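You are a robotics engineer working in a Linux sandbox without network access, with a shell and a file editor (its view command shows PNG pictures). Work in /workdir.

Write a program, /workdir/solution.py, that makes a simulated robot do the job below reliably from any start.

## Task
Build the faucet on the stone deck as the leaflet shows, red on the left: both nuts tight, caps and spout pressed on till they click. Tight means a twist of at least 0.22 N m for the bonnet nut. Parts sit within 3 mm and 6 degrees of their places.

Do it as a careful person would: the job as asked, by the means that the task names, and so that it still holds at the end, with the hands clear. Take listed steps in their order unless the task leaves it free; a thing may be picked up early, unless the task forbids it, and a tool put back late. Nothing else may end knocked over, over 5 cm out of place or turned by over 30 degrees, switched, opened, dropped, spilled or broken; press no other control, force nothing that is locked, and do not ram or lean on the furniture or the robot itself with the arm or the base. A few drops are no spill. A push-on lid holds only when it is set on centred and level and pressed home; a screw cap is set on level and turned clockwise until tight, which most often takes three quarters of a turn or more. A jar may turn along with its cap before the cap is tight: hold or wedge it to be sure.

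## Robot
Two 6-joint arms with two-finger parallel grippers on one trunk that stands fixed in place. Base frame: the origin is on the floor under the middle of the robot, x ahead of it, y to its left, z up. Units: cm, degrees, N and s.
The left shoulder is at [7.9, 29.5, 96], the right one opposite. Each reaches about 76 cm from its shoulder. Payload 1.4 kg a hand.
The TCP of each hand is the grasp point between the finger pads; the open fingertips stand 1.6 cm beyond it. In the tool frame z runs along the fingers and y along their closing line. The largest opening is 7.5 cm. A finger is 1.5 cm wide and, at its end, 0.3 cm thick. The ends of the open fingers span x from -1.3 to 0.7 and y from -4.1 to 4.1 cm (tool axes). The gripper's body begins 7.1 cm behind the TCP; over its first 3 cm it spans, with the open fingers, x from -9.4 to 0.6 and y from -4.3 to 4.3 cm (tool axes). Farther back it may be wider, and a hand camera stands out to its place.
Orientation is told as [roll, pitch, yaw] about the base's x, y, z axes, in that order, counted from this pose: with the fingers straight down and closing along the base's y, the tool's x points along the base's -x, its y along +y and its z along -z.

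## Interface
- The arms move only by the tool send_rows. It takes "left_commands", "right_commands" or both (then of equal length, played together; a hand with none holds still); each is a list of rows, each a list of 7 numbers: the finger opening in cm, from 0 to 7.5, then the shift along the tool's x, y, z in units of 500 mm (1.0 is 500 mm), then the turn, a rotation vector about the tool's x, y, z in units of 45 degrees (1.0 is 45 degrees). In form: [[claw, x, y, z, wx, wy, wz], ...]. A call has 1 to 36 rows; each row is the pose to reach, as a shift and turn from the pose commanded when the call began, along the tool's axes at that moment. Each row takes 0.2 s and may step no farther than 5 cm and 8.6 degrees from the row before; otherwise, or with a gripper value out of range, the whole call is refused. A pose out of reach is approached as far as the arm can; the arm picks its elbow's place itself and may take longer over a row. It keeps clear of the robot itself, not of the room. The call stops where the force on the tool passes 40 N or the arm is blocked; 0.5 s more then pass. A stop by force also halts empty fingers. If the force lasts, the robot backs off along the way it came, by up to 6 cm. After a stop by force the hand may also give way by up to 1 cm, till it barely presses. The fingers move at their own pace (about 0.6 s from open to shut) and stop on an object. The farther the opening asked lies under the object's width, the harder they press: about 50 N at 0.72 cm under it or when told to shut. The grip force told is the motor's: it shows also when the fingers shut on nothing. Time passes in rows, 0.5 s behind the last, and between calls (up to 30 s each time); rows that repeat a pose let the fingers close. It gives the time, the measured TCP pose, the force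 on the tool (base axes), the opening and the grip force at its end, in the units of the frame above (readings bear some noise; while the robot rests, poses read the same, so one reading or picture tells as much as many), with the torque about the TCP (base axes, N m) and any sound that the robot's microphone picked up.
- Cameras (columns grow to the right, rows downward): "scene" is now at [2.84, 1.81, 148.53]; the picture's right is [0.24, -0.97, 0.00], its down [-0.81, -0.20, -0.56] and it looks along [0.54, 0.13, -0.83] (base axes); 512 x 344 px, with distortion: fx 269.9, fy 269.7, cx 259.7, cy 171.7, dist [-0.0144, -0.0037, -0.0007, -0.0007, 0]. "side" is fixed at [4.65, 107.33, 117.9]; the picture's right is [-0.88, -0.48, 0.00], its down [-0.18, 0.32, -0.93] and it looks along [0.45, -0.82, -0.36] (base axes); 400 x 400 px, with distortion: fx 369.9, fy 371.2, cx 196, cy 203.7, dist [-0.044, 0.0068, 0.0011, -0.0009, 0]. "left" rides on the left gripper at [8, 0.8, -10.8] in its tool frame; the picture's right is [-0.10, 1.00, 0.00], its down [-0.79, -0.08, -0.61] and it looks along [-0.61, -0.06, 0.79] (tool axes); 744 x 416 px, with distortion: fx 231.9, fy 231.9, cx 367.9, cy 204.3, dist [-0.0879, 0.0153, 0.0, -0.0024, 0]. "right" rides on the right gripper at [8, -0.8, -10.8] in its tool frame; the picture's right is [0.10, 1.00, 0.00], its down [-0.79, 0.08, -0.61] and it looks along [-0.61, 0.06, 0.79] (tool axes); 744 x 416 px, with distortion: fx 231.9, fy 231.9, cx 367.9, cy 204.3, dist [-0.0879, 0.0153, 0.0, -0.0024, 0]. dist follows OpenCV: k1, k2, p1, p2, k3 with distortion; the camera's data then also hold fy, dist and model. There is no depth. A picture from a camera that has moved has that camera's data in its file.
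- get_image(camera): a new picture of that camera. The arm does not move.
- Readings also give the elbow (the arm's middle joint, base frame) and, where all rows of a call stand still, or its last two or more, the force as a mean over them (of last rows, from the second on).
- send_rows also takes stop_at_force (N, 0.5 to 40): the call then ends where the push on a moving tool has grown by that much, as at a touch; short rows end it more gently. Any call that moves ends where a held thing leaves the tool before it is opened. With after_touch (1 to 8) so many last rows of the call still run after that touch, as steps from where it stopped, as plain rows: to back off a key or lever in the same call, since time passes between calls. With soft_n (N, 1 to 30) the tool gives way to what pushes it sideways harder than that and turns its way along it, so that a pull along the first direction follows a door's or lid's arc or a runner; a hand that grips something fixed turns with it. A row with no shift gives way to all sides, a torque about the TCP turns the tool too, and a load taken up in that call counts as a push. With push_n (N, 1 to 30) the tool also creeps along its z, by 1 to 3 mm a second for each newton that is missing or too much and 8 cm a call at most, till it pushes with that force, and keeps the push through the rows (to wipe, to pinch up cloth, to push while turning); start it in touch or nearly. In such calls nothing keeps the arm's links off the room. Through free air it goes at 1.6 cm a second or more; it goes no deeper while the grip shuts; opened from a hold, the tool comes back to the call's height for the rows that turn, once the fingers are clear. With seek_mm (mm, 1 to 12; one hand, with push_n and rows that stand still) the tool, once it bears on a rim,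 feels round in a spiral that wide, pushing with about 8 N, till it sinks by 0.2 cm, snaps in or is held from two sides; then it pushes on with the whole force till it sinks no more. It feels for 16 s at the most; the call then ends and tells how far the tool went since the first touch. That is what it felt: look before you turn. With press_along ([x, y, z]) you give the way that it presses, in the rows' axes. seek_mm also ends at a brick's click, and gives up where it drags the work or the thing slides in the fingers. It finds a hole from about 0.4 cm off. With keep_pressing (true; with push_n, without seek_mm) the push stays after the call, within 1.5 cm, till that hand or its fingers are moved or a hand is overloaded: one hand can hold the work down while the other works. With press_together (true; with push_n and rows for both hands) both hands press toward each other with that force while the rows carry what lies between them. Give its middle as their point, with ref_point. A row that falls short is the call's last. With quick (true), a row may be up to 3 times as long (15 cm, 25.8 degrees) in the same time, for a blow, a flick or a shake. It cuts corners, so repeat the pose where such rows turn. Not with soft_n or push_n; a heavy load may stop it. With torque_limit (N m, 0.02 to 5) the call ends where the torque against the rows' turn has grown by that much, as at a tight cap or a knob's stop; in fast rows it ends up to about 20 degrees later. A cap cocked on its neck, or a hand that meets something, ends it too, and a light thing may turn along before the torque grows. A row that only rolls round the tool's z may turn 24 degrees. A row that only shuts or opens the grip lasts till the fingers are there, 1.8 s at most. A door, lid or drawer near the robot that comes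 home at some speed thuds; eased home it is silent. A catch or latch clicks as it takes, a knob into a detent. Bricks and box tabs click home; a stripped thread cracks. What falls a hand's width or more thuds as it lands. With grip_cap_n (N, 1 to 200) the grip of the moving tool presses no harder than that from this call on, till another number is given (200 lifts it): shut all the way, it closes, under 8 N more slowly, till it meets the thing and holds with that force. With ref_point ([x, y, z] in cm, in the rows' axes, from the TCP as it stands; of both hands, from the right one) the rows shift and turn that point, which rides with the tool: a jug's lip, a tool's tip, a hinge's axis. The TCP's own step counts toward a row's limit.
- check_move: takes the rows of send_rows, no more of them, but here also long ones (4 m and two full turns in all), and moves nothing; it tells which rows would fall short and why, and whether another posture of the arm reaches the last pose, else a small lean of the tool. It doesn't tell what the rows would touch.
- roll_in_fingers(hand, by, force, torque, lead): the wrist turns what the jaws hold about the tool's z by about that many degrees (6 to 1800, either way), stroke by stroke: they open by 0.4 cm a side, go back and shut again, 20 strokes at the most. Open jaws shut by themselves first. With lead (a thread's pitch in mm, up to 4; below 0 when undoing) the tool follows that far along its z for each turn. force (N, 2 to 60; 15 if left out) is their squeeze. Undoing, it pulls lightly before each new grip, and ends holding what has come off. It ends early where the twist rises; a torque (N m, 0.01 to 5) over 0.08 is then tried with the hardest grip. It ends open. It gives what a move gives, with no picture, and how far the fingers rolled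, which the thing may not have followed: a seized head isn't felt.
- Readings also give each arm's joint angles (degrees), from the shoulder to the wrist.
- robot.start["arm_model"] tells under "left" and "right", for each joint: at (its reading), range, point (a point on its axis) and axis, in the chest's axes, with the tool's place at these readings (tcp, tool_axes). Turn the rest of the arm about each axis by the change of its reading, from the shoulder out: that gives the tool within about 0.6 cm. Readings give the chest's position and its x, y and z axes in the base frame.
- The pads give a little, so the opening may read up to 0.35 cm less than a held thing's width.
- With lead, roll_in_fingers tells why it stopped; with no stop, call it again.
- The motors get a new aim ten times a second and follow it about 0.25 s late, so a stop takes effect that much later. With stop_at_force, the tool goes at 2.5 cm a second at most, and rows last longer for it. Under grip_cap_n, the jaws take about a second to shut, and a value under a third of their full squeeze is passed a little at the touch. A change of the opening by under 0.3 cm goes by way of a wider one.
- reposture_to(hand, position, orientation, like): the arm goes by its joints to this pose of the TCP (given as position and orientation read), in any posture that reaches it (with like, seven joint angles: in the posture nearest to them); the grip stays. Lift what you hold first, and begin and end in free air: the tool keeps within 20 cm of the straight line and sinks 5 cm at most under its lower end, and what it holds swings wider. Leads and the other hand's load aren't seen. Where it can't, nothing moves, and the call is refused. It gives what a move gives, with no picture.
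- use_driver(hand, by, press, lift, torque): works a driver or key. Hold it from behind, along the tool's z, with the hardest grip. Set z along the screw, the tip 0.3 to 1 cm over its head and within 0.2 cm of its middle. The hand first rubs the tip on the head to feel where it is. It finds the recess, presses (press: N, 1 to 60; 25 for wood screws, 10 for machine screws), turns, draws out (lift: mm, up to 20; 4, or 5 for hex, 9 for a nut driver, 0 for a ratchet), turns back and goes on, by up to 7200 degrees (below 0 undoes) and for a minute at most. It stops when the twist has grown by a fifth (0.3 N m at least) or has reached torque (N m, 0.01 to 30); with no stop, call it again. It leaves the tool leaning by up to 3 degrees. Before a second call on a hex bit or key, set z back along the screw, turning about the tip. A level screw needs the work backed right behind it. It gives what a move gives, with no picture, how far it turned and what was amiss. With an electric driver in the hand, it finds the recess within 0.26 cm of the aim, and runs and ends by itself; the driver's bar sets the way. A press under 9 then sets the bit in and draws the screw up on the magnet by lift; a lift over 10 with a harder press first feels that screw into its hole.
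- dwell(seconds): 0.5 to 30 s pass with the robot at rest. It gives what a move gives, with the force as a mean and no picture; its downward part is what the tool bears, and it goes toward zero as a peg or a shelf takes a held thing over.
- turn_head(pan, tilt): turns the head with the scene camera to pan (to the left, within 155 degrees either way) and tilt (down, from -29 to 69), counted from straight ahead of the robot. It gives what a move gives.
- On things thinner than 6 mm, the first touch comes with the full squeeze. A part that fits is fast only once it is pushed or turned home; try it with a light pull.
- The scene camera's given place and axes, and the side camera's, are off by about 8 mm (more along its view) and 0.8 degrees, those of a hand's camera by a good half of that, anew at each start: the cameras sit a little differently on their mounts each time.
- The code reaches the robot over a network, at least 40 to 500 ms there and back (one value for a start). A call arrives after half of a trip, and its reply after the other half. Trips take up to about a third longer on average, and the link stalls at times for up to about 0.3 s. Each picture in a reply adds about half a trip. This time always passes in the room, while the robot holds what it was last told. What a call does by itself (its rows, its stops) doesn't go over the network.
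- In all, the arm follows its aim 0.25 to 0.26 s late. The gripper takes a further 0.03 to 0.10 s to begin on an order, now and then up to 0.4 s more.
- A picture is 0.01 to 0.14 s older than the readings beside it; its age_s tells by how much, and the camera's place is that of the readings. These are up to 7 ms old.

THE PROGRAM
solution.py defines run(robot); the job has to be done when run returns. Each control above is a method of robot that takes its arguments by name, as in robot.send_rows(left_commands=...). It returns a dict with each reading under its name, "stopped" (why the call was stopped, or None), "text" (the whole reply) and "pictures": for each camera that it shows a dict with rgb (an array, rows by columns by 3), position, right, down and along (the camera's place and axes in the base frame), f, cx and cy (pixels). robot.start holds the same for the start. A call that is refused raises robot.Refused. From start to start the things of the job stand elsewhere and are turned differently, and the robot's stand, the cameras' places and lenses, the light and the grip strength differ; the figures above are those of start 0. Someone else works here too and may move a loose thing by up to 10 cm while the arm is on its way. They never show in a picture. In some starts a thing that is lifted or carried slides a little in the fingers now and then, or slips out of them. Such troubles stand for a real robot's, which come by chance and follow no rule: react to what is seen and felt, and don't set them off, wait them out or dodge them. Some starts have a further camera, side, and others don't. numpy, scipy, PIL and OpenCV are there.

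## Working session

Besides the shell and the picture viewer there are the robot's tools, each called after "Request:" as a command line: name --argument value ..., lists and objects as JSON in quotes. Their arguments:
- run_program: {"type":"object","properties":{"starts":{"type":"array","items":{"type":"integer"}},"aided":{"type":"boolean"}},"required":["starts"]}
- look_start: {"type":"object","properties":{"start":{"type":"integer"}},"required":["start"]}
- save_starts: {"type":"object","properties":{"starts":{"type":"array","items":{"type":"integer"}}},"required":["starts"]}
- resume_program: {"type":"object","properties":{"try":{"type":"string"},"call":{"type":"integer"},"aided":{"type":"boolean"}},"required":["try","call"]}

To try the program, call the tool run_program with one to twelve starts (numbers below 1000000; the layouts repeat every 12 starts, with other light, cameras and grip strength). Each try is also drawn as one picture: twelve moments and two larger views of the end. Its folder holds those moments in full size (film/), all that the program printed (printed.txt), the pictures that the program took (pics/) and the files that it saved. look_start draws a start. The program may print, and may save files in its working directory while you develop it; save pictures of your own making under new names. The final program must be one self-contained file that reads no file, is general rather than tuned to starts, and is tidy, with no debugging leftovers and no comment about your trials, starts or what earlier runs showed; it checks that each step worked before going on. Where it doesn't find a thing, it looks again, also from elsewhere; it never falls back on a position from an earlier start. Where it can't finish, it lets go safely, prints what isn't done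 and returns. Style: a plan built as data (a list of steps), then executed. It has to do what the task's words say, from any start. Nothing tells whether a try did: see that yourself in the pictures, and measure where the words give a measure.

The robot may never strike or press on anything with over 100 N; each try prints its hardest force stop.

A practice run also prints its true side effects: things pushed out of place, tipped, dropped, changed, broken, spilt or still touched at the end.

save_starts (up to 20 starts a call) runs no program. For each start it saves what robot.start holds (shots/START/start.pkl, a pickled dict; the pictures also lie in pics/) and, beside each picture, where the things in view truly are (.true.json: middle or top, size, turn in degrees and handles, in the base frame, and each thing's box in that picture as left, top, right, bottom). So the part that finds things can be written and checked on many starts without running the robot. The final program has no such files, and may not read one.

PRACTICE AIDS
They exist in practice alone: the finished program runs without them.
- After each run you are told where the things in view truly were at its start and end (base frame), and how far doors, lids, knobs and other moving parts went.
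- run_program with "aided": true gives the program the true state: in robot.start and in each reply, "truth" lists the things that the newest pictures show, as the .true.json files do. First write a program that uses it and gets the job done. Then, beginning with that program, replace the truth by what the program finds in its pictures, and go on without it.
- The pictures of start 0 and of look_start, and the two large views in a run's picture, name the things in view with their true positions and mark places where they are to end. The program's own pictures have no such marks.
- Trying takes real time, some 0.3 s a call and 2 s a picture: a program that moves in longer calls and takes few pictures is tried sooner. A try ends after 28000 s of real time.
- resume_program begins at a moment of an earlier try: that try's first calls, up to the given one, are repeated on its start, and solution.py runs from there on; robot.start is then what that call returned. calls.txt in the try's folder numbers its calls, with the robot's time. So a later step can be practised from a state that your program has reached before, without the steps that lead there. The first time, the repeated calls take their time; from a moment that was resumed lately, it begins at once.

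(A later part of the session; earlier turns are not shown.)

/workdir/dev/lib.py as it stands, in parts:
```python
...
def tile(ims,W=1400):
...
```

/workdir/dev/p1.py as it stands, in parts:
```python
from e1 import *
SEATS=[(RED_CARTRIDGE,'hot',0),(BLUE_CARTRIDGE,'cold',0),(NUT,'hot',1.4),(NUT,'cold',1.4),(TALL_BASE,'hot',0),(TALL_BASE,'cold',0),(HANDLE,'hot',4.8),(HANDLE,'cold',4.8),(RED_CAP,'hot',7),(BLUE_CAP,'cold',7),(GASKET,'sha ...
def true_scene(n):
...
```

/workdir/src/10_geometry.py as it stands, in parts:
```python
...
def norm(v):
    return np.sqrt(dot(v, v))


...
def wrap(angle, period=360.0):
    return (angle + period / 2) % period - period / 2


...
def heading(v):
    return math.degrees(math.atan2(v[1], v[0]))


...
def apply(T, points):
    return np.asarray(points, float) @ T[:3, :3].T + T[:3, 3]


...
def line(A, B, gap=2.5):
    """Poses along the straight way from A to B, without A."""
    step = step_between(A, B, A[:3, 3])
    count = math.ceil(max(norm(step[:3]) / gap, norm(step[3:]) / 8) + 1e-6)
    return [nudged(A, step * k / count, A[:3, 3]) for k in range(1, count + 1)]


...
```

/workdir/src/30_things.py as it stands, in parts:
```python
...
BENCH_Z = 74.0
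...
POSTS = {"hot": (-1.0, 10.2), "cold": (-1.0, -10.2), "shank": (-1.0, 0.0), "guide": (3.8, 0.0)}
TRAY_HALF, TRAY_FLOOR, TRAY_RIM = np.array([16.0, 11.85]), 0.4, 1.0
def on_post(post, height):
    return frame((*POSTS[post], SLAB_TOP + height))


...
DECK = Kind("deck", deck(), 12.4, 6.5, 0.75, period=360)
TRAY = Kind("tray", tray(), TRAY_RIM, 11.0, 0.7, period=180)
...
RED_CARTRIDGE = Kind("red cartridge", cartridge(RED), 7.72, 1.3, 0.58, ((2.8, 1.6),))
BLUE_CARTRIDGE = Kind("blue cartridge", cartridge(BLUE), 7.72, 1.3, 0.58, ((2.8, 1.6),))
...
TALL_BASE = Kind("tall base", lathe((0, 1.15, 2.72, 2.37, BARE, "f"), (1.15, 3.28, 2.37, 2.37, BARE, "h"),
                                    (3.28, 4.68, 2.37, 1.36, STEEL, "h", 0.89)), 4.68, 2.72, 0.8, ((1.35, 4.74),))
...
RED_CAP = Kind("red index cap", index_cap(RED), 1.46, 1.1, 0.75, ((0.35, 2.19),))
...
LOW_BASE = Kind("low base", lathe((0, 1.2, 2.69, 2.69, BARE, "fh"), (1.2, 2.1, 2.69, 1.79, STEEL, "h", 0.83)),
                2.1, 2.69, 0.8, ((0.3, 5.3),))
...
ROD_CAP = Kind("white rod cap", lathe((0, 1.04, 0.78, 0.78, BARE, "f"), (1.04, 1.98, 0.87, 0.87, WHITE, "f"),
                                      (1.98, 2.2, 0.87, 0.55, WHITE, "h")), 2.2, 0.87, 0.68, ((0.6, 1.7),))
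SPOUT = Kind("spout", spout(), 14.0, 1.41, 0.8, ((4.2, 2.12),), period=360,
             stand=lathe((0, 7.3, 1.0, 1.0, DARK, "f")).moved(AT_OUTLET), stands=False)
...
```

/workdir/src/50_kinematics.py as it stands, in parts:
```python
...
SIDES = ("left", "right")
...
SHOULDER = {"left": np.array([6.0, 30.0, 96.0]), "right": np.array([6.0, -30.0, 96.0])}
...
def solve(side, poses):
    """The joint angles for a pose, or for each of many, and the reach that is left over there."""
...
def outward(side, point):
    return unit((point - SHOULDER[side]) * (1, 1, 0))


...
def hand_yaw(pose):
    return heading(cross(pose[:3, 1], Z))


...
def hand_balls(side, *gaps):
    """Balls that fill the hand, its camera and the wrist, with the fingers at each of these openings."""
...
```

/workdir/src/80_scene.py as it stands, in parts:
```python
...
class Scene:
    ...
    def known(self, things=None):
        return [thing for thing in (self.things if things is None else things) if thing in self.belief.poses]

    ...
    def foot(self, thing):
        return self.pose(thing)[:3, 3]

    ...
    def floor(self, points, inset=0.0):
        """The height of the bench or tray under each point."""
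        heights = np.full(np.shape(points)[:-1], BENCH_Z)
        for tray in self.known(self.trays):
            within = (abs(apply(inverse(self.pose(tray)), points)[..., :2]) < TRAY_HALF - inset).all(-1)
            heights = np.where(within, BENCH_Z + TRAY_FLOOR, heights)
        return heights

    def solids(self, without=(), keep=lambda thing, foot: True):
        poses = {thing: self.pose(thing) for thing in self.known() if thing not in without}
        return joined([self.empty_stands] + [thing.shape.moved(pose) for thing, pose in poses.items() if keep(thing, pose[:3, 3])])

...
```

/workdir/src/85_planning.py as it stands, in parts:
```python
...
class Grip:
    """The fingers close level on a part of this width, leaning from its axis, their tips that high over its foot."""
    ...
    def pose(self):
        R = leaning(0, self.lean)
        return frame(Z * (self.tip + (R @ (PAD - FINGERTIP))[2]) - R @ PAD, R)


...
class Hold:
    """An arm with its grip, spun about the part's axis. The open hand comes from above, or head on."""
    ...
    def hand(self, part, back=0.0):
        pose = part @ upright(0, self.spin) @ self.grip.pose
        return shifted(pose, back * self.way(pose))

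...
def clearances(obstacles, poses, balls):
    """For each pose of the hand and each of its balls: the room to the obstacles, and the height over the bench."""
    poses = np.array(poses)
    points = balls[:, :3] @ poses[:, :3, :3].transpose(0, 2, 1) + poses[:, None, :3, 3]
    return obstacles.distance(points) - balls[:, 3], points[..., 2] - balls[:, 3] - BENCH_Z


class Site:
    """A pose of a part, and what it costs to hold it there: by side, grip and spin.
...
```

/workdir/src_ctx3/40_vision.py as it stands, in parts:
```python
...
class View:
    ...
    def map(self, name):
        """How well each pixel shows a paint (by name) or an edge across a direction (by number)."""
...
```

```bash
cd /workdir/dev; cat lib.py e1.py data.py; cat xrig.py
```

```text
import glob, pickle, json, time, sys, os
os.environ['OPENBLAS_NUM_THREADS']='1'
def _load(upto):
    for f in sorted(glob.glob('/workdir/src/*.py')):
        if int(os.path.basename(f)[:2])<=upto: exec(compile(open(f).read(),f,'exec'),globals())
_load(99)
np.set_printoptions(precision=2,suppress=True,linewidth=200)
def overlay(view,ptsets,zoom=4,pad=10,box=None,flip=True,label=None):
    allp=np.vstack(ptsets) if len(ptsets) else None
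    if box is None: box=np.r_[allp.min(0)-pad,allp.max(0)+pad]
    x0,y0,x1,y1=[int(v) for v in box]; w,h=view.size
    x0,y0,x1,y1=max(x0,0),max(y0,0),min(x1,w),min(y1,h)
    im=cv2.resize(np.clip(view.exposed()[y0:y1,x0:x1,::-1],0,255).astype(np.uint8),None,fx=zoom,fy=zoom,interpolation=cv2.INTER_CUBIC)
    for P,col in zip(ptsets,[(0,255,0),(255,0,255),(255,255,0),(0,0,255)]*9):
        for u,v in P: cv2.circle(im,(int(round((u-x0+.5)*zoom-.5)),int(round((v-y0+.5)*zoom-.5))),1 if zoom>=3 else 0,col,-1)
    if flip: im=im[::-1,::-1].copy()
    if label: cv2.putText(im,label,(3,14),0,0.45,(0,0,0),3); cv2.putText(im,label,(3,14),0,0.45,(0,255,255),1)
    return im
def pts(view,shape,T,others=None,gap=3.0): return view.project(Sketch(view,shape.moved(T),others or Shape(),gap).points)
def tile(ims,W=1400):
    rows=[];row=[];w=0
    for im in ims:
        if row and w+im.shape[1]>W: rows.append(row);row=[];w=0
        row.append(im);w+=im.shape[1]
    rows.append(row); out=[]
    W=max(sum(i.shape[1] for i in r) for r in rows)
    for r in rows:
        h=max(i.shape[0] for i in r); x=np.hstack([np.pad(i,((0,h-i.shape[0]),(0,0),(0,0))) for i in r]); out.append(np.pad(x,((0,0),(0,W-x.shape[1]),(0,0))))
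    return np.vstack(out)
from data import *
import lib
class FakeRobot:
    def __init__(s,start): s.start=pickle.load(open(f'/workdir/shots/{start}/start.pkl','rb'))
NAMES={'faucet deck':'deck','tall handle base':'tall base','spout gasket':'gasket','low spout base':'low base','gooseneck spout':'spout'}
def truth_of(start):
    out=[]
    for t in all_truth(start):
        T=upright((*t['centre'][:2],t['centre'][2]-HEIGHT[t['name']]/2),t['yaw']+90)
        out.append((NAMES.get(t['name'],t['name']),T@frame((4.05,0,0)) if 'goose' in t['name'] else T))
    return out
def setup(n,which=(1,2,6,7)):
    L=list(logs(f'013_start{n}')); sc=Scene(); rb=FakeRobot(n); arms={s:Arm(rb,sc.belief,s) for s in SIDES}
    head=Shot(View(L[0]['pic'])); sc.belief.assign('head',sc.belief.fixed(head.view.pose),spread((0.7,0.7,1.2),0.7,head.view.pose[:3,:3]))
    shots=[Shot(View(L[i]['pic']),arms[L[i]['side']],L[i]['q'],L[i]['gap']) for i in which]
    return sc,head,shots,arms
def gauge(sc,n):
    tr=truth_of(n); A=[];B=[]
    for th in sc.known():
        c=[T for name,T in tr if name==th.kind.name]
        if c:
            p=sc.foot(th); T=min(c,key=lambda T:norm(T[:3,3]-p))
            if norm(T[:3,3]-p)<3.5: A.append(p);B.append(T[:3,3])
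    A=np.array(A);B=np.array(B); w=np.ones(len(A))
    for _ in range(6):
        a=np.average(A,0,w);b=np.average(B,0,w); u=(A-a)[:,0]+1j*(A-a)[:,1]; v=(B-b)[:,0]+1j*(B-b)[:,1]; G=frame(b*(1,1,0))@upright((0,0,0),np.degrees(np.angle((w*v*u.conj()).sum())))@frame(-a*(1,1,0))
        w=1/(1+(norm(apply(G,A)-B)/0.25)**2)
    return G
def report(sc,n):
    tr=truth_of(n); out=[]; G=gauge(sc,n); es=[]
    for th in sc.things:
        if th not in sc.belief.poses: out.append(f'MISSING {th.kind.name}'); continue
        c=[T for name,T in tr if name==th.kind.name]
        if c:
            P=G@sc.pose(th); T=min(c,key=lambda T:norm(T[:3,3]-P[:3,3])); e=norm(T[:3,3]-P[:3,3]); dy=wrap(heading(P[:3,0])-heading(T[:3,0]),th.kind.period) if th.kind.period else 0; es.append(e)
            if e>0.5 or abs(dy)>4: out.append(f'{th.kind.name} {e:.2f}/{dy:.1f}')
    return f'med {np.median(es):.2f} '+'; '.join(out)
def survey(n):
    sc,head,shots,arms=setup(n); t0=time.process_time()
    for s in shots: sc.calibrate(s)
    t1=time.process_time(); sc.find([sc.deck],[head]+shots)
    seen=[sc.observe(s,sc.deck,0.7) for s in shots]; t2=time.process_time()
    sc.find(sc.trays,[head]+shots); t3=time.process_time()
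    sc.find(sc.parts+sc.rings,[head]+shots); t4=time.process_time()
    print(n,f'cpu {t1-t0:.1f} {t2-t1:.1f} {t3-t2:.1f} {t4-t3:.1f}',''.join('-' if s is None else 'FT'[int(s)] for s in seen),report(sc,n),flush=True)
    return sc,head,shots
if __name__=='__main__':
    for n in map(int,sys.argv[1:]): survey(n)
from lib import *
import lib
HEIGHT={"red cartridge":7.8,"blue cartridge":7.8,"bonnet nut":1.8,"tall handle base":4.7,"cross handle":2.2,"red index cap":1.5,"blue index cap":1.5,"spout gasket":0.5,"low spout base":2.1,"lift rod":9.5,"white rod cap":2.2,"gooseneck spout":14.0,"faucet deck":12.4}
def logs(*runs):
    for r in runs:
        for i,e in enumerate(pickle.load(open(f'/workdir/runs/{r}/log.pkl','rb'))):
            e['id']=f'{r[:3]}_{r[9:]}#{i}'; yield e
def view_of(e):
    v=View(e['pic']); v.pose=e['cam']; return v
def true_pose(t):
    h=HEIGHT[t['name']]; z=t['foot_top_z'][0] if t['tilt']==0 else t['centre'][2]-h/2
    T=upright((*t['centre'][:2],z),t['yaw']+90)
    return T@frame((4.05,0,0)) if 'goose' in t['name'] else T
def sightings(name,runs,maxd=32):
    out=[]
    for e in logs(*runs):
        v=None
        for t in e['truth'] or []:
            if name in t['name'] and t['tilt']<2:
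                v=v or view_of(e); c=np.array(t['centre']); d=norm(c-v.eye)
                if d<maxd and v.shows(c,15): out.append((d,e,v,t))
    return sorted(out,key=lambda s:s[0])
RUNS=['009_start10','012_start10','012_start6','012_start18']
def all_truth(start):
    th = {}
    for f in glob.glob(f"/workdir/shots/{start}/pics/*.true.json"):
        for t in json.load(open(f))["things"]: th[t["name"], tuple(t["centre"])] = t
    return list(th.values())


import pickle, time
QUIET = True
np.set_printoptions(precision=2, suppress=True, linewidth=200)


@dataclass
class Thing:
    name: str
    shape: Shape
    height: float
    width: float = 0.0
    tip: float = 0.0
    holder: object = None
    seat: np.ndarray = None


def make_things():
    return {t.name: t for t in [
        Thing("faucet deck", DECK, 12.4),
        Thing("red cartridge", cartridge("red"), 7.8, 1.6, 2.8), Thing("blue cartridge", cartridge("blue"), 7.8, 1.6, 2.8),
        Thing("bonnet nut 1", NUT, 1.8, 3.7, 0.4), Thing("bonnet nut 2", NUT, 1.8, 3.7, 0.4),
        Thing("tall handle base 1", TALL_BASE, 4.7, 5.4, 1.2), Thing("tall handle base 2", TALL_BASE, 4.7, 5.4, 1.2),
        Thing("cross handle 1", CROSS_HANDLE, 2.2, 2.4, 0.7), Thing("cross handle 2", CROSS_HANDLE, 2.2, 2.4, 0.7),
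        Thing("red index cap", index_cap("red"), 1.5, 2.2, 0.4), Thing("blue index cap", index_cap("blue"), 1.5, 2.2, 0.4),
        Thing("spout gasket", GASKET, 0.5, 5.5, -0.3), Thing("low spout base", LOW_BASE, 2.1, 5.3, 0.2),
        Thing("lift rod", ROD, 9.5, 0.6, 6.5), Thing("white rod cap", ROD_CAP, 2.2, 1.8, 0.7),
        Thing("gooseneck spout", SPOUT, 14.0, 2.0, 7.0)]}


class Spy:
    """dev: counts calls, keeps truth and pictures"""
    def __init__(self, robot):
        self._r, self.start, self.Refused, self.calls, self.truth, self.pic, self.last = robot, robot.start, robot.Refused, 0, None, None, robot.start
    def __getattr__(self, name):
        f = getattr(self._r, name)
        def call(**kw):
            r = f(**kw); self.calls += 1
            if name == "get_image": self.truth, self.pic = r.get("truth"), r["pictures"][kw["camera"]]
            else: self.last = r
            return r
        return call


def extra(reply):
    return [l for l in reply["text"].split("\n") if l and not l.startswith(("left", "right", "chest", "head", "time", "stops so"))]


class Rig:
    def __init__(self, robot):
        self.robot, self.things = Spy(robot), make_things()
        self.belief = Belief([(s, n) for s in SIDES for n in Arm.UNKNOWNS] + list(self.things))
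        self.arms = {s: Arm(self.robot, self.belief, s) for s in SIDES}
        self.deck = self.things["faucet deck"]; self.log = []

    def from_truth(self, tr=None):
        tr = sorted(tr or self.robot.start["truth"], key=lambda t: -t["centre"][1]); seen = {}
        for t in tr:
            n = t["name"]
            if n not in self.things: seen[n] = seen.get(n, 0) + 1; n += f" {seen[n]}"
            T = upright((*t["centre"][:2], t["centre"][2] - self.things[n].height / 2), t["yaw"] + 90)
            if "goose" in n: T = T @ frame((4.05, 0, 0))
            if n not in self.belief.poses: self.belief.assign(n, self.belief.fixed(T), spread(0.03, 0.1) if "deck" in n else spread((0.3, 0.3, 0.05), (1, 1, 2) if t["tilt"] < 2 else 6))

    def estimate(self, thing):
        if thing.holder is None: return self.belief.frame(thing.name)
        base = thing.holder.hand() if isinstance(thing.holder, Arm) else self.estimate(thing.holder)
        return base @ self.belief.frame(thing.name)

    def pose(self, thing):
        return self.estimate(thing).pose

    def calibrate(self, arm, view):
        mount = self.belief.frame((arm.side, "mount")); view.pose = mount.pose
        H = -mount.about(view.eye); before = H @ self.belief.cov @ H.T + spread(0.02, 0.05)
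        match = locate(view, fingers(arm.gap), np.eye(4), before, view.eye, tries=8)
        if match.score > 0.5: self.belief.learn(H, before, step_between(np.eye(4), match.pose, view.eye), match.spread)
        return match.score

    def observe(self, arm, view, thing, tries=10, least=0.4):
        camera, estimate = arm.camera(), self.estimate(thing); view.pose = camera.pose
        pivot = apply(estimate.pose, Z * thing.height / 2)
        H = estimate.about(pivot) - camera.about(pivot); range_ = norm(pivot - view.eye)
        ray = turn_onto(Z, pivot - view.eye)
        noise = spread(np.array([0.001, 0.001, 0.002]) * range_, 0.1, ray) if thing is self.deck else spread(np.array([0.002, 0.002, 0.012]) * range_, 1.0, ray)
        before = H @ self.belief.cov @ H.T + noise
        others = fingers(arm.gap).moved(arm.hand().pose); shape = thing.shape
        for o in self.things.values():
            if o is thing or o.name not in self.belief.poses: continue
            if o.holder is thing: shape = shape + o.shape.moved(self.belief.poses[o.name])
            elif norm(self.pose(o)[:3, 3] - view.eye) < range_ + 8 and (o is self.deck or view.shows(self.pose(o)[:3, 3], -50)): others = others + o.shape.moved(self.pose(o))
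        match = locate(view, shape, estimate.pose, before, pivot, others, tries)
        step = step_between(estimate.pose, match.pose, pivot)
        if match.score > least: self.belief.learn(H, before, step, match.spread)
        if not QUIET: print(f"   saw {thing.name} {match.score:.2f} step", step, "sd", np.sqrt(np.diag(before))[:3], "->", np.sqrt(np.diag(match.spread))[:3])
        return match

    def look(self, arm, *things, tag=""):
        view = arm.look()
        if arm.gap > 4 and np.trace(self.belief.cov[self.belief.slots[arm.side, "mount"]][:, self.belief.slots[arm.side, "mount"]][:3, :3]) > 0.003: self.calibrate(arm, view)
        for thing in things: self.observe(arm, view, thing)
        self.log.append(dict(tag=tag, side=arm.side, pic=self.robot.pic, truth=self.robot.truth, cam=arm.camera().pose, hand=arm.hand().pose, gap=arm.gap, q=arm.q,
                             poses={t.name: self.pose(t) for t in self.things.values() if t.name in self.belief.poses}, names=[t.name for t in things], call=self.robot.calls))
        for thing in things:
            if thing is not self.deck: self.tell(thing)
        return view

    def true(self, thing):
        c = apply(self.pose(thing), (-4.05 if "goose" in thing.name else 0, 0, thing.height / 2))
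        ts = [t for t in self.robot.truth or [] if thing.name.startswith(t["name"])]
        return (min(ts, key=lambda t: norm(np.array(t["centre"]) - c)) if ts else None), c

    def tell(self, thing):
        t, c = self.true(thing)
        if t:
            D = inverse(self.pose(self.deck)); T = self.pose(thing)
            print(f"   TRUE {thing.name} deck-frame centre", apply(D, t["centre"]), "foot", round(t["foot_top_z"][0] - 74 - SLAB_TOP, 2), "tilt", t["tilt"], "yaw", t["yaw"], "| belief err", c - t["centre"], "tilt %.1f" % angle_between(T[:3, 2], Z))

    def grasp_pose(self, thing, yaw, lean):
        R = leaning(yaw, lean); T = self.pose(thing)
        pad = apply(T, Z * (thing.tip + (R @ (PAD - FINGERTIP))[2]))
        return frame(pad - R @ PAD, R)

    def travel(self, arm, goal, height=97.0):
        start = arm.hand().pose
        up = [shifted(p, Z * max(height - p[2, 3], 0)) for p in (start, goal)]
        line = lambda A, B, n: [nudged(A, step_between(A, B, A[:3, 3]) * k / n, A[:3, 3]) for k in range(1, n + 1)]
        qa, qb = arm.joints_for(up[0]), arm.joints_for(up[1])
        qs = [arm.joints_for(p) for p in line(start, up[0], 3)] + list(np.linspace(qa, qb, 9)[1:]) + [arm.joints_for(p) for p in line(up[1], goal, 3)]
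        r = arm.follow(qs)
        if extra(r) or r["stopped"]: print("travel:", extra(r))

    def creep(self, arm, point_of, goal_of, steps, **options):
        """come down in steps, mending the miss each time"""
        for rise in steps:
            r = arm.nudge(goal_of() + Z * rise - point_of(), rows=2, **options)
            if r["stopped"]: print("creep:", extra(r)); break
        print("   crept, miss", goal_of() + Z * rise - point_of())

    def pick(self, arm, thing, yaw, lean, force=None):
        arm.claw = min(thing.width + 2.5, FULLY_OPEN)
        G = lambda: self.grasp_pose(thing, yaw, lean)
        over = thing.height - thing.tip + 1.5
        self.travel(arm, shifted(G(), Z * (over + 4))); self.look(arm, thing, tag="hover")
        arm.glide(shifted(G(), Z * 1.5)); self.look(arm, thing, tag="near")
        self.creep(arm, lambda: arm.hand().pose[:3, 3], lambda: G()[:3, 3], (0.7, 0.3, 0))
        self.look(arm, thing, tag="at")
        r = arm.grip(0.0, 1, **({"grip_cap_n": force} if force else {})); print("grip", arm.gap, r[arm.side + "_gripper_force"], extra(r))
        held = arm.hand().inverse() @ self.estimate(thing)
        self.belief.assign(thing.name, held, spread((0.07, 0.3, 0.07), 1.5)); thing.holder = arm
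        held = self.belief.frame(thing.name); p = apply(held.pose, Z * (thing.tip + 1)); H = held.about(p)[[1, 3]]
        axis = held.pose[:3, 2]; H[1] = np.cross(axis, Y) @ held.about(p)[3:]
        before = H @ self.belief.cov @ H.T + np.diag([0.02, 0.5]) ** 2
        self.belief.learn(H, before, np.array([-p[1], -np.degrees(axis[1])]), np.zeros((2, 2)))
        print("   centred by", -p[1], -np.degrees(axis[1]))
        arm.glide(shifted(arm.hand().pose, Z * 4)); self.look(arm, thing, tag="held")

    def hand_for(self, arm, thing, T, yaw):
        """hand pose with the held thing's foot and axis as T's, the hand turned toward yaw"""
        held = self.belief.poses[thing.name]; H = T @ inverse(held)
        return swung(H, turn(T[:3, 2] * wrap(yaw - heading(np.cross(H[:3, 1], Z)))), T[:3, 3])

    def present(self, arm, thing, post, mouth, yaw):
        M = lambda: self.pose(self.deck) @ on_post(post, mouth)
        self.travel(arm, shifted(self.hand_for(arm, thing, M(), yaw), Z * 4), height=max(97, arm.hand().pose[2, 3]))
        self.look(arm, self.deck, thing, tag="over")
        arm.glide(shifted(self.hand_for(arm, thing, M(), yaw), Z * 1.4), 1.0)
        self.look(arm, self.deck, thing, tag="over2")
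        return M

    def foot(self, thing):
        return self.pose(thing)[:3, 3]

    def release(self, arm, thing, post, height, yaw=0):
        arm.grip(min(thing.width + 1.5, FULLY_OPEN), 1)
        thing.holder = self.deck; self.belief.assign(thing.name, self.belief.fixed(on_post(post, height) @ upright((0, 0, 0), yaw)), spread(0.02, 0.3))

    def save(self, name="log.pkl"):
        pickle.dump(self.log, open(name, "wb"))

    def checkpoint(self, tag):
        state = (self.belief.mean, self.belief.cov, self.belief.poses, {n: (getattr(t.holder, "side", None) or getattr(t.holder, "name", None)) for n, t in self.things.items()},
                 {s: (a.aim, a.claw, a.q, a.read, a.gap) for s, a in self.arms.items()})
        pickle.dump(state, open(f"state_{tag}.pkl", "wb")); print("CHECKPOINT", tag, "after call", self.robot.calls); self.save()

    def restore(self, path):
        self.belief.mean, self.belief.cov, self.belief.poses, holders, arms = pickle.load(open(path, "rb"))
        for n, h in holders.items(): self.things[n].holder = self.arms.get(h) or self.things.get(h)
        for s, a in self.arms.items(): a.aim, a.claw, a.q, a.read, a.gap = arms[s]


def bearing(side, p):
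    return heading(np.asarray(p)[:3] - SHOULDER[side])


def warm_up(rig, arm):
    D = rig.pose(rig.deck); post = "hot" if arm.side == "left" else "cold"
    for dy, lean, dyaw in ((4, 15, 20), (0, 30, -20), (0, 40, 5)):
        p = apply(D, (-5, POSTS[post][1] + dy * np.sign(POSTS[post][1]), 19)); R = leaning(bearing(arm.side, p) + dyaw, lean)
        while solve(arm.side, frame(p, R))[1] < 1.5: p = p - 0.5 * unit((p - SHOULDER[arm.side]) * (1, 1, 0))
        rig.travel(arm, frame(p, R), 90); view = arm.look(); rig.calibrate(arm, view); rig.observe(arm, view, rig.deck, 40, 0.6)


def all_truth(start):
    import json, glob
    th = {}
    for f in glob.glob(f"/workdir/shots/{start}/pics/*.true.json"):
        for t in json.load(open(f))["things"]: th[t["name"], tuple(t["centre"])] = t
    return list(th.values())
```

```bash
cd /workdir/dev; cat > p2.py <<'EOF'
from p1 import *
def why(site,hold,taking):
    g=hold.grip; out=[]
    for name,obs,gaps in (('others',site.others,(g.width,(g.width+g.opening)/2,g.opening)),('own',site.own,(g.opening,))):
        if name=='own' and not taking: continue
        balls=hand_balls(hold.side,*gaps)
        room,height=clearances(obs,[hold.hand(site.pose,b) for b in (0,1,2.2,3.6,5.2,7)],balls); room=room.min(0); tips=balls[:,2]>-1.5
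        i=np.argmin(np.where(tips,99,room))
        out.append(f"{name}: tips {room[tips].min():.2f} rest {room[~tips].min():.2f}@{balls[i,:3]} floor {height[0,~tips].min()-site.floor:.2f}")
    return ' '.join(out)
if __name__=='__main__':
    sc,put=true_scene(10); D=sc.pose(sc.deck); th=[t for t in sc.parts if t.kind is LOW_BASE][0]
    for taking,T in ((True,sc.pose(th)),(False,D@on_post('shank',0.5))):
        s=Site(sc,th,T,taking)
        for side in (0,1):
            for g in range(len(s.grips)):
                j=s.costs[side,g].argmin()
                if np.isfinite(s.costs[side,g,j]): print(taking,side,s.grips[g].lean,round(s.costs[side,g,j],1),why(s,Hold(SIDES[side],s.grips[g],SPINS[j]),taking))
EOF
python3 p2.py
```

```text
True 0 12 0.5 others: tips 1.72 rest 2.40@[ 0.25  4.01 -1.56] floor 3.03 own: tips 0.86 rest 2.26@[ 0.25  4.01 -1.56] floor 3.03
True 0 22 0.5 others: tips 1.82 rest 2.52@[ 0.25  4.01 -1.56] floor 2.94 own: tips 0.86 rest 2.23@[ 0.25 -4.01 -1.56] floor 2.94
True 0 30 0.5 others: tips 1.95 rest 2.59@[ 0.16  4.14 -2.08] floor 2.80 own: tips 0.86 rest 2.16@[ 0.25  4.01 -1.56] floor 2.80
True 0 36 0.6 others: tips 2.05 rest 2.72@[ 0.16  4.14 -2.08] floor 2.66 own: tips 0.86 rest 2.09@[ 0.25  4.01 -1.56] floor 2.66
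True 0 41 0.6 others: tips 2.10 rest 2.73@[  9.09  -0.11 -10.41] floor 2.52 own: tips 0.86 rest 2.02@[ 0.25  4.01 -1.56] floor 2.52
True 0 45 0.7 others: tips 2.13 rest 1.73@[  9.09  -0.11 -10.41] floor 2.36 own: tips 0.86 rest 1.96@[ 0.25  4.01 -1.56] floor 2.36
True 0 49 0.8 others: tips 2.11 rest 1.29@[  9.09  -0.11 -10.41] floor 1.34 own: tips 0.86 rest 1.89@[ 0.25 -4.01 -1.56] floor 1.34
True 0 52 0.9 others: tips 2.10 rest 1.14@[  7.82   0.   -11.6 ] floor 0.58 own: tips 0.86 rest 1.84@[ 0.25  4.01 -1.56] floor 0.58
True 0 56 1.0 others: tips 2.09 rest 0.91@[  6.84   0.   -11.6 ] floor -0.57 own: tips 0.86 rest 1.77@[ 0.25  4.01 -1.56] floor -0.57
True 0 60 1.1 others: tips 2.07 rest 0.59@[  6.84   0.   -11.6 ] floor -1.73 own: tips 0.86 rest 1.71@[ 0.25  4.01 -1.56] floor -1.73
True 0 65 1.2 others: tips 2.06 rest 0.22@[  5.87   0.   -11.6 ] floor -3.16 own: tips 0.86 rest 1.63@[ 0.25  4.01 -1.56] floor -3.16
True 0 71 2.1 others: tips 3.22 rest 0.71@[  8.54   1.84 -13.21] floor -4.86 own: tips 0.86 rest 1.56@[ 0.25 -4.01 -1.56] floor -4.86
True 0 78 3.3 others: tips 4.06 rest 1.74@[  8.73  -0.15 -13.21] floor -6.77 own: tips 0.86 rest 1.51@[ 0.25  4.01 -1.56] floor -6.77
False 0 12 1.1 others: tips 0.93 rest 1.97@[ 0.25  3.11 -1.56] floor 10.18
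False 0 22 0.7 others: tips 0.99 rest 1.96@[-1.57  3.09 -1.85] floor 10.09
False 0 30 0.7 others: tips 1.03 rest 1.92@[-1.57  3.09 -1.85] floor 9.95
False 0 36 0.7 others: tips 1.03 rest 1.93@[-1.57  3.09 -1.85] floor 9.81
False 0 41 0.7 others: tips 1.02 rest 1.95@[-2.78  2.92 -1.7 ] floor 9.67
False 0 45 0.8 others: tips 1.02 rest 1.92@[-2.78 -2.92 -1.7 ] floor 9.51
False 0 49 0.9 others: tips 1.01 rest 1.91@[-2.78  2.92 -1.7 ] floor 8.49
False 0 52 0.9 others: tips 1.01 rest 1.91@[-2.78  2.92 -1.7 ] floor 7.73
False 0 56 1.0 others: tips 1.00 rest 1.94@[-2.78 -2.92 -1.7 ] floor 6.58
False 0 60 1.1 others: tips 0.99 rest 1.99@[-2.78  2.92 -1.7 ] floor 5.42
False 0 65 1.3 others: tips 0.98 rest 1.23@[ 10.31   0.01 -11.99] floor 3.99
False 0 71 1.4 others: tips 0.96 rest 0.47@[  8.8   0.  -11.6] floor 2.29
False 0 78 1.7 others: tips 0.94 rest 0.43@[  8.8   0.  -11.6] floor 0.38
False 1 45 4.1 others: tips 1.02 rest 1.92@[-2.78  2.92 -1.7 ] floor 9.51
False 1 49 2.5 others: tips 1.01 rest 1.91@[-2.78  2.92 -1.7 ] floor 8.49
False 1 52 2.1 others: tips 1.01 rest 1.91@[-2.78  2.92 -1.7 ] floor 7.73
False 1 56 1.8 others: tips 1.00 rest 1.94@[-2.78 -2.92 -1.7 ] floor 6.58
False 1 60 1.8 others: tips 0.99 rest 1.99@[-2.78  2.92 -1.7 ] floor 5.42
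False 1 65 1.8 others: tips 0.98 rest 2.07@[-2.78  2.92 -1.7 ] floor 3.99
False 1 71 1.9 others: tips 0.96 rest 1.73@[-0.33 -4.85 -5.47] floor 2.29
False 1 78 2.1 others: tips 0.94 rest 1.20@[-0.33 -4.85 -5.47] floor 0.38
```

```bash
cd /workdir/dev; sed -i "s/(GASKET,'shank',0.8)/(GASKET,'shank',0.0)/" p1.py; cat > p3.py <<'EOF'
from p2 import *
for n in range(12):
    sc,put=true_scene(n); D=sc.pose(sc.deck); th=[t for t in sc.parts if t.kind is SPOUT][0]; P=sc.pose(th); S=D@on_post('shank',2.6)
    f=lambda T,s:f"{norm((T[:3,3]-SHOULDER[s])[:2]):.1f}cm/{wrap(heading(T[:3,0])-heading(outward(s,T[:3,3]))):.0f}"
    print(n,'spout',P[:2,3],'L',f(P,'left'),'R',f(P,'right'),'| seat',S[:2,3],'L',f(S,'left'),'R',f(S,'right'))
EOF
python3 p3.py
```

```text
0 spout [ 61.35 -12.  ] L 69.5cm/37 R 58.2cm/-18 | seat [56.   27.32] L 50.1cm/2 R 76.1cm/-50
1 spout [ 66.35 -22.  ] L 79.7cm/41 R 60.9cm/-8 | seat [60.8  14.62] L 56.9cm/15 R 70.7cm/-40
2 spout [ 61.35 -22.  ] L 75.9cm/43 R 55.9cm/-8 | seat [54. 16.] L 50.0cm/16 R 66.5cm/-44
3 spout [ 61.35 -12.  ] L 69.5cm/37 R 58.2cm/-18 | seat [54. 26.] L 48.2cm/5 R 73.8cm/-49
4 spout [ 61.35 -22.  ] L 75.9cm/43 R 55.9cm/-8 | seat [55.3  16.85] L 51.0cm/18 R 68.0cm/-41
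5 spout [ 61.65 -15.67] L 72.0cm/38 R 57.5cm/-15 | seat [51.1  25.57] L 45.3cm/-114 R 71.6cm/-171
6 spout [ 56.85 -32.17] L 80.3cm/50 R 50.9cm/1 | seat [52.8   8.13] L 51.7cm/23 R 60.4cm/-41
7 spout [ 60.75 -24.86] L 77.5cm/47 R 55.0cm/-3 | seat [54.9  13.13] L 51.7cm/17 R 65.2cm/-43
8 spout [ 59.45 -26.84] L 78.0cm/45 R 53.5cm/-5 | seat [52.6  10.47] L 50.5cm/19 R 61.7cm/-45
9 spout [ 73.85 -31.73] L 91.7cm/43 R 67.9cm/2 | seat [65.1   6.61] L 63.6cm/27 R 69.5cm/-27
10 spout [ 56.35 -22.  ] L 72.4cm/46 R 51.0cm/-9 | seat [51.5  17.51] L 47.2cm/20 R 65.8cm/-41
11 spout [ 66.35 -22.  ] L 79.7cm/41 R 60.9cm/-8 | seat [55.9  15.35] L 52.0cm/13 R 67.4cm/-45
```

```bash
cd /workdir/dev; cat x5.py x6.py; tail -30 ../runs/012_start10/printed.txt | cut -c1-250
```

```text
def insert(rig, arm, part, post, mouth, seat, yaw, force=8, click=0, free=None):
    M = rig.present(arm, part, post, mouth, yaw) if free is None else rig.present(arm, part, post, free, yaw)
    at = lambda h: (rig.pose(rig.deck) @ on_post(post, h))[:3, 3]
    top = mouth if free is None else free
    rig.creep(arm, lambda: rig.foot(part), lambda: at(0), [top + 0.9, top + 0.6, top + 0.3] + ([] if free is None else list(np.arange(free - 0.5, mouth + 0.2, -0.7))))
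    rig.look(arm, rig.deck, part, tag="mouth")
    say = lambda w, r: print(w, r["stopped"], extra(r), "foot", rig.foot(part) - at(0), arm.force, arm.gap, "t", r["time"])
    say("PRESS", arm.press(force, 6 + int((mouth - seat) * 3.5))); rig.look(arm, rig.deck, tag="in"); rig.tell(part)
    if rig.foot(part)[2] - at(0)[2] > mouth - 0.3:
        say("SEEK", arm.press(force, 5, seek_mm=4)); rig.look(arm, rig.deck, tag="in"); rig.tell(part)
    for f in ((14, 20, 28) if click else ()):
        r = arm.press(f, 10); say(f"CLICK{f}", r); rig.look(arm, tag="in"); rig.tell(part)
        if "click" in r["text"]: break
    t, _ = rig.true(part); h = t["foot_top_z"][0] - 74 - SLAB_TOP if t else seat
    rig.release(arm, part, post, h); arm.glide(shifted(arm.hand().pose, Z * (part.height - part.tip + 2.5))); rig.look(arm, tag="done"); rig.tell(part)
    t, _ = rig.true(part); h = t["foot_top_z"][0] - 74 - SLAB_TOP if t else seat
    rig.belief.poses[part.name] = on_post(post, h)
    rig.checkpoint(part.name.replace(" ", "_"))
    return h


def park(rig, arm):
    rig.travel(arm, frame((30, -48 * MIRROR[arm.side], 100), leaning(-35 * MIRROR[arm.side], 10)))


def turn_nut(rig, arm, part, post, yaw):
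    at = lambda: (rig.pose(rig.deck) @ on_post(post, 0))[:3, 3]; high = 0
    for stroke in range(16):
        rig.belief.poses[part.name] = on_post(post, max(1.6 - stroke * 0.05, 1.2))
        G = lambda a: rig.grasp_pose(part, yaw + a, 25)
        arm.claw = 5.2; a0 = wrap(heading(np.cross(arm.hand().pose[:3, 1], Z)) - yaw)
        arm.follow([arm.joints_for(G(a)) for a in np.linspace(a0, 55, 8)[1:]]); miss = G(55)[:3, 3] - arm.hand().pose[:3, 3]; arm.grip(0.0)
        if stroke < 8:
            r = arm.follow([arm.joints_for(G(a)) for a in np.linspace(55, -55, 12)[1:]], torque_limit=0.25)
            print(stroke, "miss", miss, "turned to %.0f" % wrap(heading(np.cross(arm.hand().pose[:3, 1], Z)) - yaw), arm.force, arm.torque, arm.gap, extra(r), r["time"])
        else:
            for a in np.arange(45, -56, -10):
                r = arm.follow([arm.joints_for(G(a))]); arm.grip(0.0, 2); high += arm.torque[2] > 0.2 or high > 0
                print(stroke, "aim", a, "at %.1f" % wrap(heading(np.cross(arm.hand().pose[:3, 1], Z)) - yaw), arm.force, arm.torque, arm.gap, extra(r), extra(rig.robot.last))
                if high: rig.look(arm, tag="turned"); rig.tell(part)
                if high > 13: return
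        rig.look(arm, tag="turned"); rig.tell(part); arm.grip(5.2); rig.checkpoint(f"stroke{stroke}")


def run(robot):
    import os
    rig = Rig(robot); T = rig.things; L, R = rig.arms["left"], rig.arms["right"]
    layout = 10 if robot.start["truth"][0]["centre"][1] > 15 else 6
    branch = "A"
    if layout == 6:
        try: os.close(os.open("/workdir/dev/lockB", os.O_CREAT | os.O_EXCL)); branch = "B"
        except FileExistsError: branch = "C"
    print(branch, os.getcwd()); rig.from_truth(all_truth(layout))
    to = lambda arm, post: bearing(arm.side, apply(rig.pose(rig.deck), (*POSTS[post], 0)))
    get = lambda arm, part, lean=35, yaw=None, **kw: rig.pick(arm, part, bearing(arm.side, rig.foot(part)) if yaw is None else yaw, lean, **kw)
    try:
        if branch == "A":
            warm_up(rig, L); get(L, T["red cartridge"]); insert(rig, L, T["red cartridge"], "hot", 2.1, 0, to(L, "hot"))
            nut = T["bonnet nut 1"]; nut.tip = 0.8; get(L, nut, 25); insert(rig, L, nut, "hot", 4.87, 1.6, to(L, "hot"), 6, free=7.8)
            nut.tip = 0.3; L.glide(rig.grasp_pose(nut, to(L, "hot"), 25)); turn_nut(rig, L, nut, "hot", to(L, "hot"))
        if branch == "C":
            park(rig, L); warm_up(rig, R); y = to(R, "cold")
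            get(R, T["blue cartridge"]); insert(rig, R, T["blue cartridge"], "cold", 2.1, 0, y)
            p = T["tall handle base 2"]; p.width = 4.8; get(R, p); insert(rig, R, p, "cold", 2.5, 0, y, free=7.8)
            p = T["cross handle 2"]; a = heading(rig.pose(p)[:3, 0]); b = bearing("right", rig.foot(p)); get(R, p, 35, b + wrap(a + 45 - b, 90))
            a = heading(rig.pose(rig.deck)[:3, 0]); h = insert(rig, R, p, "cold", 7.8, 4.9, y + wrap(a + 45 - y, 90), click=1)
            p = T["blue index cap"]; get(R, p); insert(rig, R, p, "cold", max(7.8, h + 2.2), 7.0, y + wrap(a + 45 - y, 90), click=1)
        if branch == "B":
            park(rig, R); warm_up(rig, L); y = to(L, "shank")
            p = T["spout gasket"]; get(L, p, force=8); insert(rig, L, p, "shank", 5.8, 0.3, y, 4)
            p = T["low spout base"]; get(L, p); insert(rig, L, p, "shank", 5.8, 0.5, y, 6)
            park(rig, L); warm_up(rig, R); y = to(R, "guide")
            p = T["lift rod"]; get(R, p, 47); h = insert(rig, R, p, "guide", 3.1, 0, y, 5)
            p = T["white rod cap"]; get(R, p, 47); insert(rig, R, p, "guide", h + 9.5, h + 8.5, y, 5, click=1)
            p = T["gooseneck spout"]; get(R, p, 40, heading(rig.pose(p)[:3, 0]) + 55); insert(rig, R, p, "shank", 5.8, 2.6, heading(rig.pose(rig.deck)[:3, 0]) + 55, click=1)
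    finally:
        rig.save()
    print("\n" * 1500)


def polar(side, bear, radius, z, lean, skew=0):
    return frame((*(SHOULDER[side] + radius * turn(Z * bear)[:, 0])[:2], z), leaning(bear + skew, lean))


def run(robot):
    import os
    rig = Rig(robot); L, R = rig.arms["left"], rig.arms["right"]
    n = int(os.getcwd().split("start")[-1]); rig.from_truth(all_truth(n % 12))
    park = lambda arm: rig.travel(arm, polar(arm.side, -50 * MIRROR[arm.side], 26, 102, 0))
    steps = []
    try:
        park(L); park(R)
        r = robot.get_image(camera="scene"); rig.log.append(dict(tag="scene", pic=r["pictures"]["scene"], truth=r["truth"]))
        for arm, views in ((L, ((10, 30, 100, 0), (-30, 34, 100, 0), (-18, 52, 98, 18), (0, 56, 98, 25), (22, 52, 98, 18))),
                           (R, ((-10, 30, 100, 0), (30, 34, 100, 0), (40, 52, 98, 18), (20, 56, 98, 25), (0, 52, 98, 18)))):
            for v in views:
                rig.travel(arm, polar(arm.side, *v), 90); view = arm.look(); rig.calibrate(arm, view)
                if view.shows(rig.pose(rig.deck)[:3, 3], 20): rig.observe(arm, view, rig.deck, 40, 0.55)
                rig.log.append(dict(tag="survey", side=arm.side, pic=rig.robot.pic, truth=rig.robot.truth, cam=arm.camera().pose, hand=arm.hand().pose, gap=arm.gap, q=arm.q, view=v))
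            if n < 4 and (arm is L) == (n % 2 == 0):
                for v in ((0, 45, 93, 30), (5, 63, 93, 45)):
                    rig.travel(arm, polar(arm.side, *v), 90); q = solve(arm.side, arm.aim)[0]
                    for d in [0.2] * 11 + [-0.2] * 14 + [0.5] * 6 + [-0.5] * 6:
                        q = q + d * np.array([1, 1, -1, 1.3, 1, 1]); r = arm.play([forward(arm.side, q)[0]])
                        steps.append((q, arm.q, np.delete(r[arm.side + "_joint angles"], 2), r["time"]))
                pickle.dump(steps, open("steps.pkl", "wb"))
            park(arm)
    finally:
        rig.save()
```

```bash
cd /workdir/dev; cat > p4.py <<'EOF'
from p2 import *
def top(n,S=4):
    sc,put=true_scene(n); lo,hi=np.array([28,-50]),np.array([92,68]); im=np.full((int((hi[0]-lo[0])*S),int((hi[1]-lo[1])*S),3),255,np.uint8)
    uv=lambda p:(int((hi[1]-p[1])*S),int((hi[0]-p[0])*S))
    for s in SIDES:
        for r in (60,70): cv2.circle(im,uv(SHOULDER[s]),r*S,(200,200,255) if s=='left' else (255,200,200),1)
    for t in sc.known():
        T=sc.pose(t)
        if t.kind.large:
            h=TRAY_HALF if t.kind is TRAY else np.array([6.45,15.95])
            cv2.polylines(im,[np.array([uv(apply(T,(*(h*s),0))) for s in ((1,1),(1,-1),(-1,-1),(-1,1))])],True,(150,150,0) if t.kind is TRAY else (0,0,0),1)
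            if t.kind is DECK:
                for p in POSTS.values(): cv2.circle(im,uv(apply(T,(*p,0))),S,(0,0,0),1)
        else:
            cv2.circle(im,uv(T[:3,3]),int(t.kind.radius*S),(0,0,200),1); 
            if t.kind is SPOUT: cv2.line(im,uv(T[:3,3]),uv(apply(T,(-8.3,0,0))),(0,0,200),2)
            cv2.putText(im,''.join(w[0] for w in t.kind.name.split()),np.array(uv(T[:3,3]))+(4,-4),0,0.33,(0,0,0),1)
    cv2.putText(im,str(n),(5,20),0,0.7,(0,0,0),2); return im
cv2.imwrite('/workdir/v/top.png',tile([top(n) for n in map(int,sys.argv[1:])],1450))
EOF
python3 p4.py 1 3 8 9 11 5
```

```text
(no output)
```

View /workdir/v/top.png

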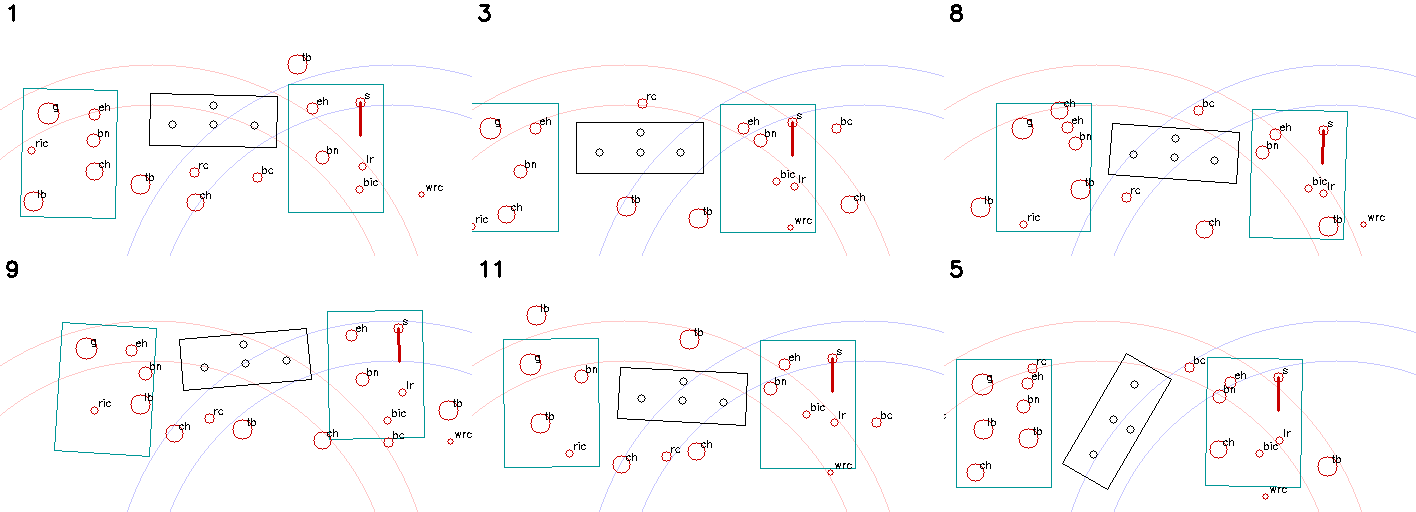

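```bash
cd /workdir/dev; cat > p5.py <<'EOF'
from p2 import *
def scan(n,kind,near,holds,leans=np.arange(25,80,2.0)):
    sc,put=true_scene(n); th=min([t for t in sc.parts if t.kind is kind],key=lambda t:norm(sc.foot(t)[:2]-near)); P=sc.pose(th)
    others=sc.solids([th]); fl=sc.floor(P[:3,3])-BENCH_Z; print(n,kind.name,P[:3,3])
    for tip,w in holds:
        best=[]
        for side in SIDES:
            for lean in leans:
                g=Grip(lean,tip,w); hands=P@SPUN@g.pose; q,sp=solve(side,hands); ok=(sp>0.5)&(abs(q[:,5])<113)&(abs(q[:,4]-90)<70)
                if not ok.any(): continue
                balls=hand_balls(side,w,g.opening); room,h=clearances(others,hands[ok],balls); tips=balls[:,2]>-1.5
                rest=np.minimum(room[:,~tips].min(1),h[:,~tips].min(1)-fl); t=room[:,tips].min(1)
                for i,j in enumerate(np.flatnonzero(ok)): best.append((min(rest[i],sp[j]-0.3,t[i]+0.4,1.5),side,lean,wrap(hand_yaw(hands[j])-heading(outward(side,P[:3,3]))),sp[j],rest[i],t[i]))
        print('  ',tip,w,['%.1f %s lean %.0f off %.0f spare %.1f rest %.1f tips %.1f'%b for b in sorted(best,reverse=True)[:2]])
scan(11,TALL_BASE,(71,14),[(1.35,4.74),(2.4,4.74),(2.8,4.74)])
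scan(1,TALL_BASE,(76,-6),[(1.35,4.74),(2.4,4.74),(2.8,4.74)])
scan(8,BLUE_CARTRIDGE,(71,14),[(2.8,1.6),(3.8,1.6),(5.5,0.86),(6.5,0.86)])
scan(3,RED_CARTRIDGE,(71,14),[(2.8,1.6),(3.8,1.6),(5.5,0.86),(6.5,0.86)])
scan(7,BLUE_CARTRIDGE,(71,14),[(2.8,1.6),(3.8,1.6),(5.5,0.86),(6.5,0.86)])
scan(3,RED_CAP,(71,14),[(0.35,2.19),(0.7,2.19)])
scan(9,ROD_CAP,(71,14),[(0.6,1.7),(1.2,1.7)])
scan(11,LOW_BASE,(71,14),[(0.3,5.3),(0.8,5.3)])
EOF
python3 p5.py
```

```text
11 tall base [71.2  13.6  73.95]
   1.35 4.74 ['-1.4 left lean 61 off -37 spare 1.9 rest -1.4 tips 3.8', '-1.4 left lean 57 off -37 spare 1.0 rest -1.4 tips 3.8']
   2.4 4.74 ['-1.3 left lean 65 off -45 spare 1.1 rest -1.3 tips 3.6', '-1.4 left lean 63 off -45 spare 0.7 rest -1.4 tips 3.6']
   2.8 4.74 ['-1.3 left lean 67 off -45 spare 1.5 rest -1.3 tips 3.6', '-1.3 left lean 65 off -45 spare 1.1 rest -1.3 tips 3.6']
1 tall base [76.   -6.3  73.95]
   1.35 4.74 ['-3.2 right lean 69 off 5 spare 0.7 rest -3.2 tips 1.7', '-3.2 right lean 69 off -3 spare 0.8 rest -3.2 tips 2.1']
   2.4 4.74 ['-1.6 right lean 67 off -3 spare 0.5 rest -1.6 tips 2.4', '-2.2 right lean 69 off 5 spare 0.8 rest -2.2 tips 2.2']
   2.8 4.74 ['-1.2 right lean 67 off -3 spare 0.5 rest -1.2 tips 2.6', '-1.8 right lean 69 off 12 spare 0.5 rest -1.8 tips 2.4']
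8 blue cartridge [64.5  4.4 74. ]
   2.8 1.6 ['0.3 left lean 37 off -13 spare 0.7 rest 0.3 tips 2.3', '0.1 left lean 37 off 10 spare 0.8 rest 0.1 tips 2.9']
   3.8 1.6 ['0.8 left lean 39 off 17 spare 1.1 rest 0.9 tips 3.1', '0.6 left lean 39 off -20 spare 0.9 rest 0.7 tips 2.2']
   5.5 0.86 ['1.5 left lean 43 off 25 spare 1.8 rest 1.6 tips 2.9', '1.5 left lean 43 off 17 spare 2.5 rest 1.6 tips 3.0']
   6.5 0.86 ['1.5 left lean 47 off 25 spare 3.1 rest 1.6 tips 2.9', '1.5 left lean 47 off 17 spare 3.8 rest 1.6 tips 2.9']
3 red cartridge [66.1 25.4 74. ]
   2.8 1.6 ['0.8 left lean 31 off 22 spare 1.3 rest 0.8 tips 2.6', '0.8 left lean 31 off -15 spare 1.7 rest 0.8 tips 2.5']
   3.8 1.6 ['1.3 left lean 31 off -15 spare 1.6 rest 1.3 tips 2.5', '1.2 left lean 33 off 22 spare 2.0 rest 1.2 tips 2.5']
   5.5 0.86 ['1.5 left lean 43 off 22 spare 5.6 rest 1.6 tips 2.4', '1.5 left lean 43 off -15 spare 6.1 rest 1.6 tips 2.4']
   6.5 0.86 ['1.5 left lean 47 off 22 spare 6.9 rest 1.6 tips 2.4', '1.5 left lean 47 off -15 spare 7.5 rest 1.6 tips 2.3']
7 blue cartridge [ 75.9 -16.3  74. ]
   2.8 1.6 ['1.0 right lean 59 off 1 spare 1.3 rest 1.1 tips 8.6', '0.9 right lean 59 off -7 spare 1.2 rest 1.1 tips 8.8']
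   3.8 1.6 ['1.5 right lean 61 off -7 spare 1.8 rest 1.5 tips 8.8', '1.4 right lean 61 off 1 spare 1.9 rest 1.4 tips 8.5']
   5.5 0.86 ['1.5 right lean 67 off -7 spare 3.3 rest 1.5 tips 8.7', '1.5 right lean 65 off -7 spare 2.8 rest 2.0 tips 8.8']
   6.5 0.86 ['1.5 right lean 69 off 1 spare 3.9 rest 1.6 tips 8.5', '1.5 right lean 69 off -7 spare 3.8 rest 1.8 tips 8.7']
3 red index cap [35.4  68.4  74.35]
   0.35 2.19 ['0.5 left lean 37 off -15 spare 16.1 rest 2.1 tips 0.1', '0.5 left lean 31 off -23 spare 13.4 rest 2.2 tips 0.1']
   0.7 2.19 ['0.6 left lean 33 off 90 spare 4.2 rest 2.5 tips 0.2', '0.6 left lean 33 off 82 spare 5.5 rest 2.5 tips 0.2']
9 white rod cap [ 45.6 -44.5  74. ]
   0.6 1.7 ['1.5 right lean 49 off 89 spare 8.7 rest 1.7 tips 3.4', '1.5 right lean 49 off 81 spare 11.0 rest 1.7 tips 3.4']
   1.2 1.7 ['1.5 right lean 51 off 89 spare 8.4 rest 1.8 tips 3.4', '1.5 right lean 51 off 81 spare 10.8 rest 1.8 tips 3.4']
11 low base [77.1  51.8  74.05]
   0.3 5.3 ['-5.3 left lean 73 off 7 spare 0.6 rest -5.3 tips 2.4', '-5.3 left lean 73 off -1 spare 0.8 rest -5.3 tips 2.8']
   0.8 5.3 ['-4.3 left lean 71 off -1 spare 0.6 rest -4.3 tips 2.8', '-4.8 left lean 73 off 7 spare 0.7 rest -4.8 tips 2.4']
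```

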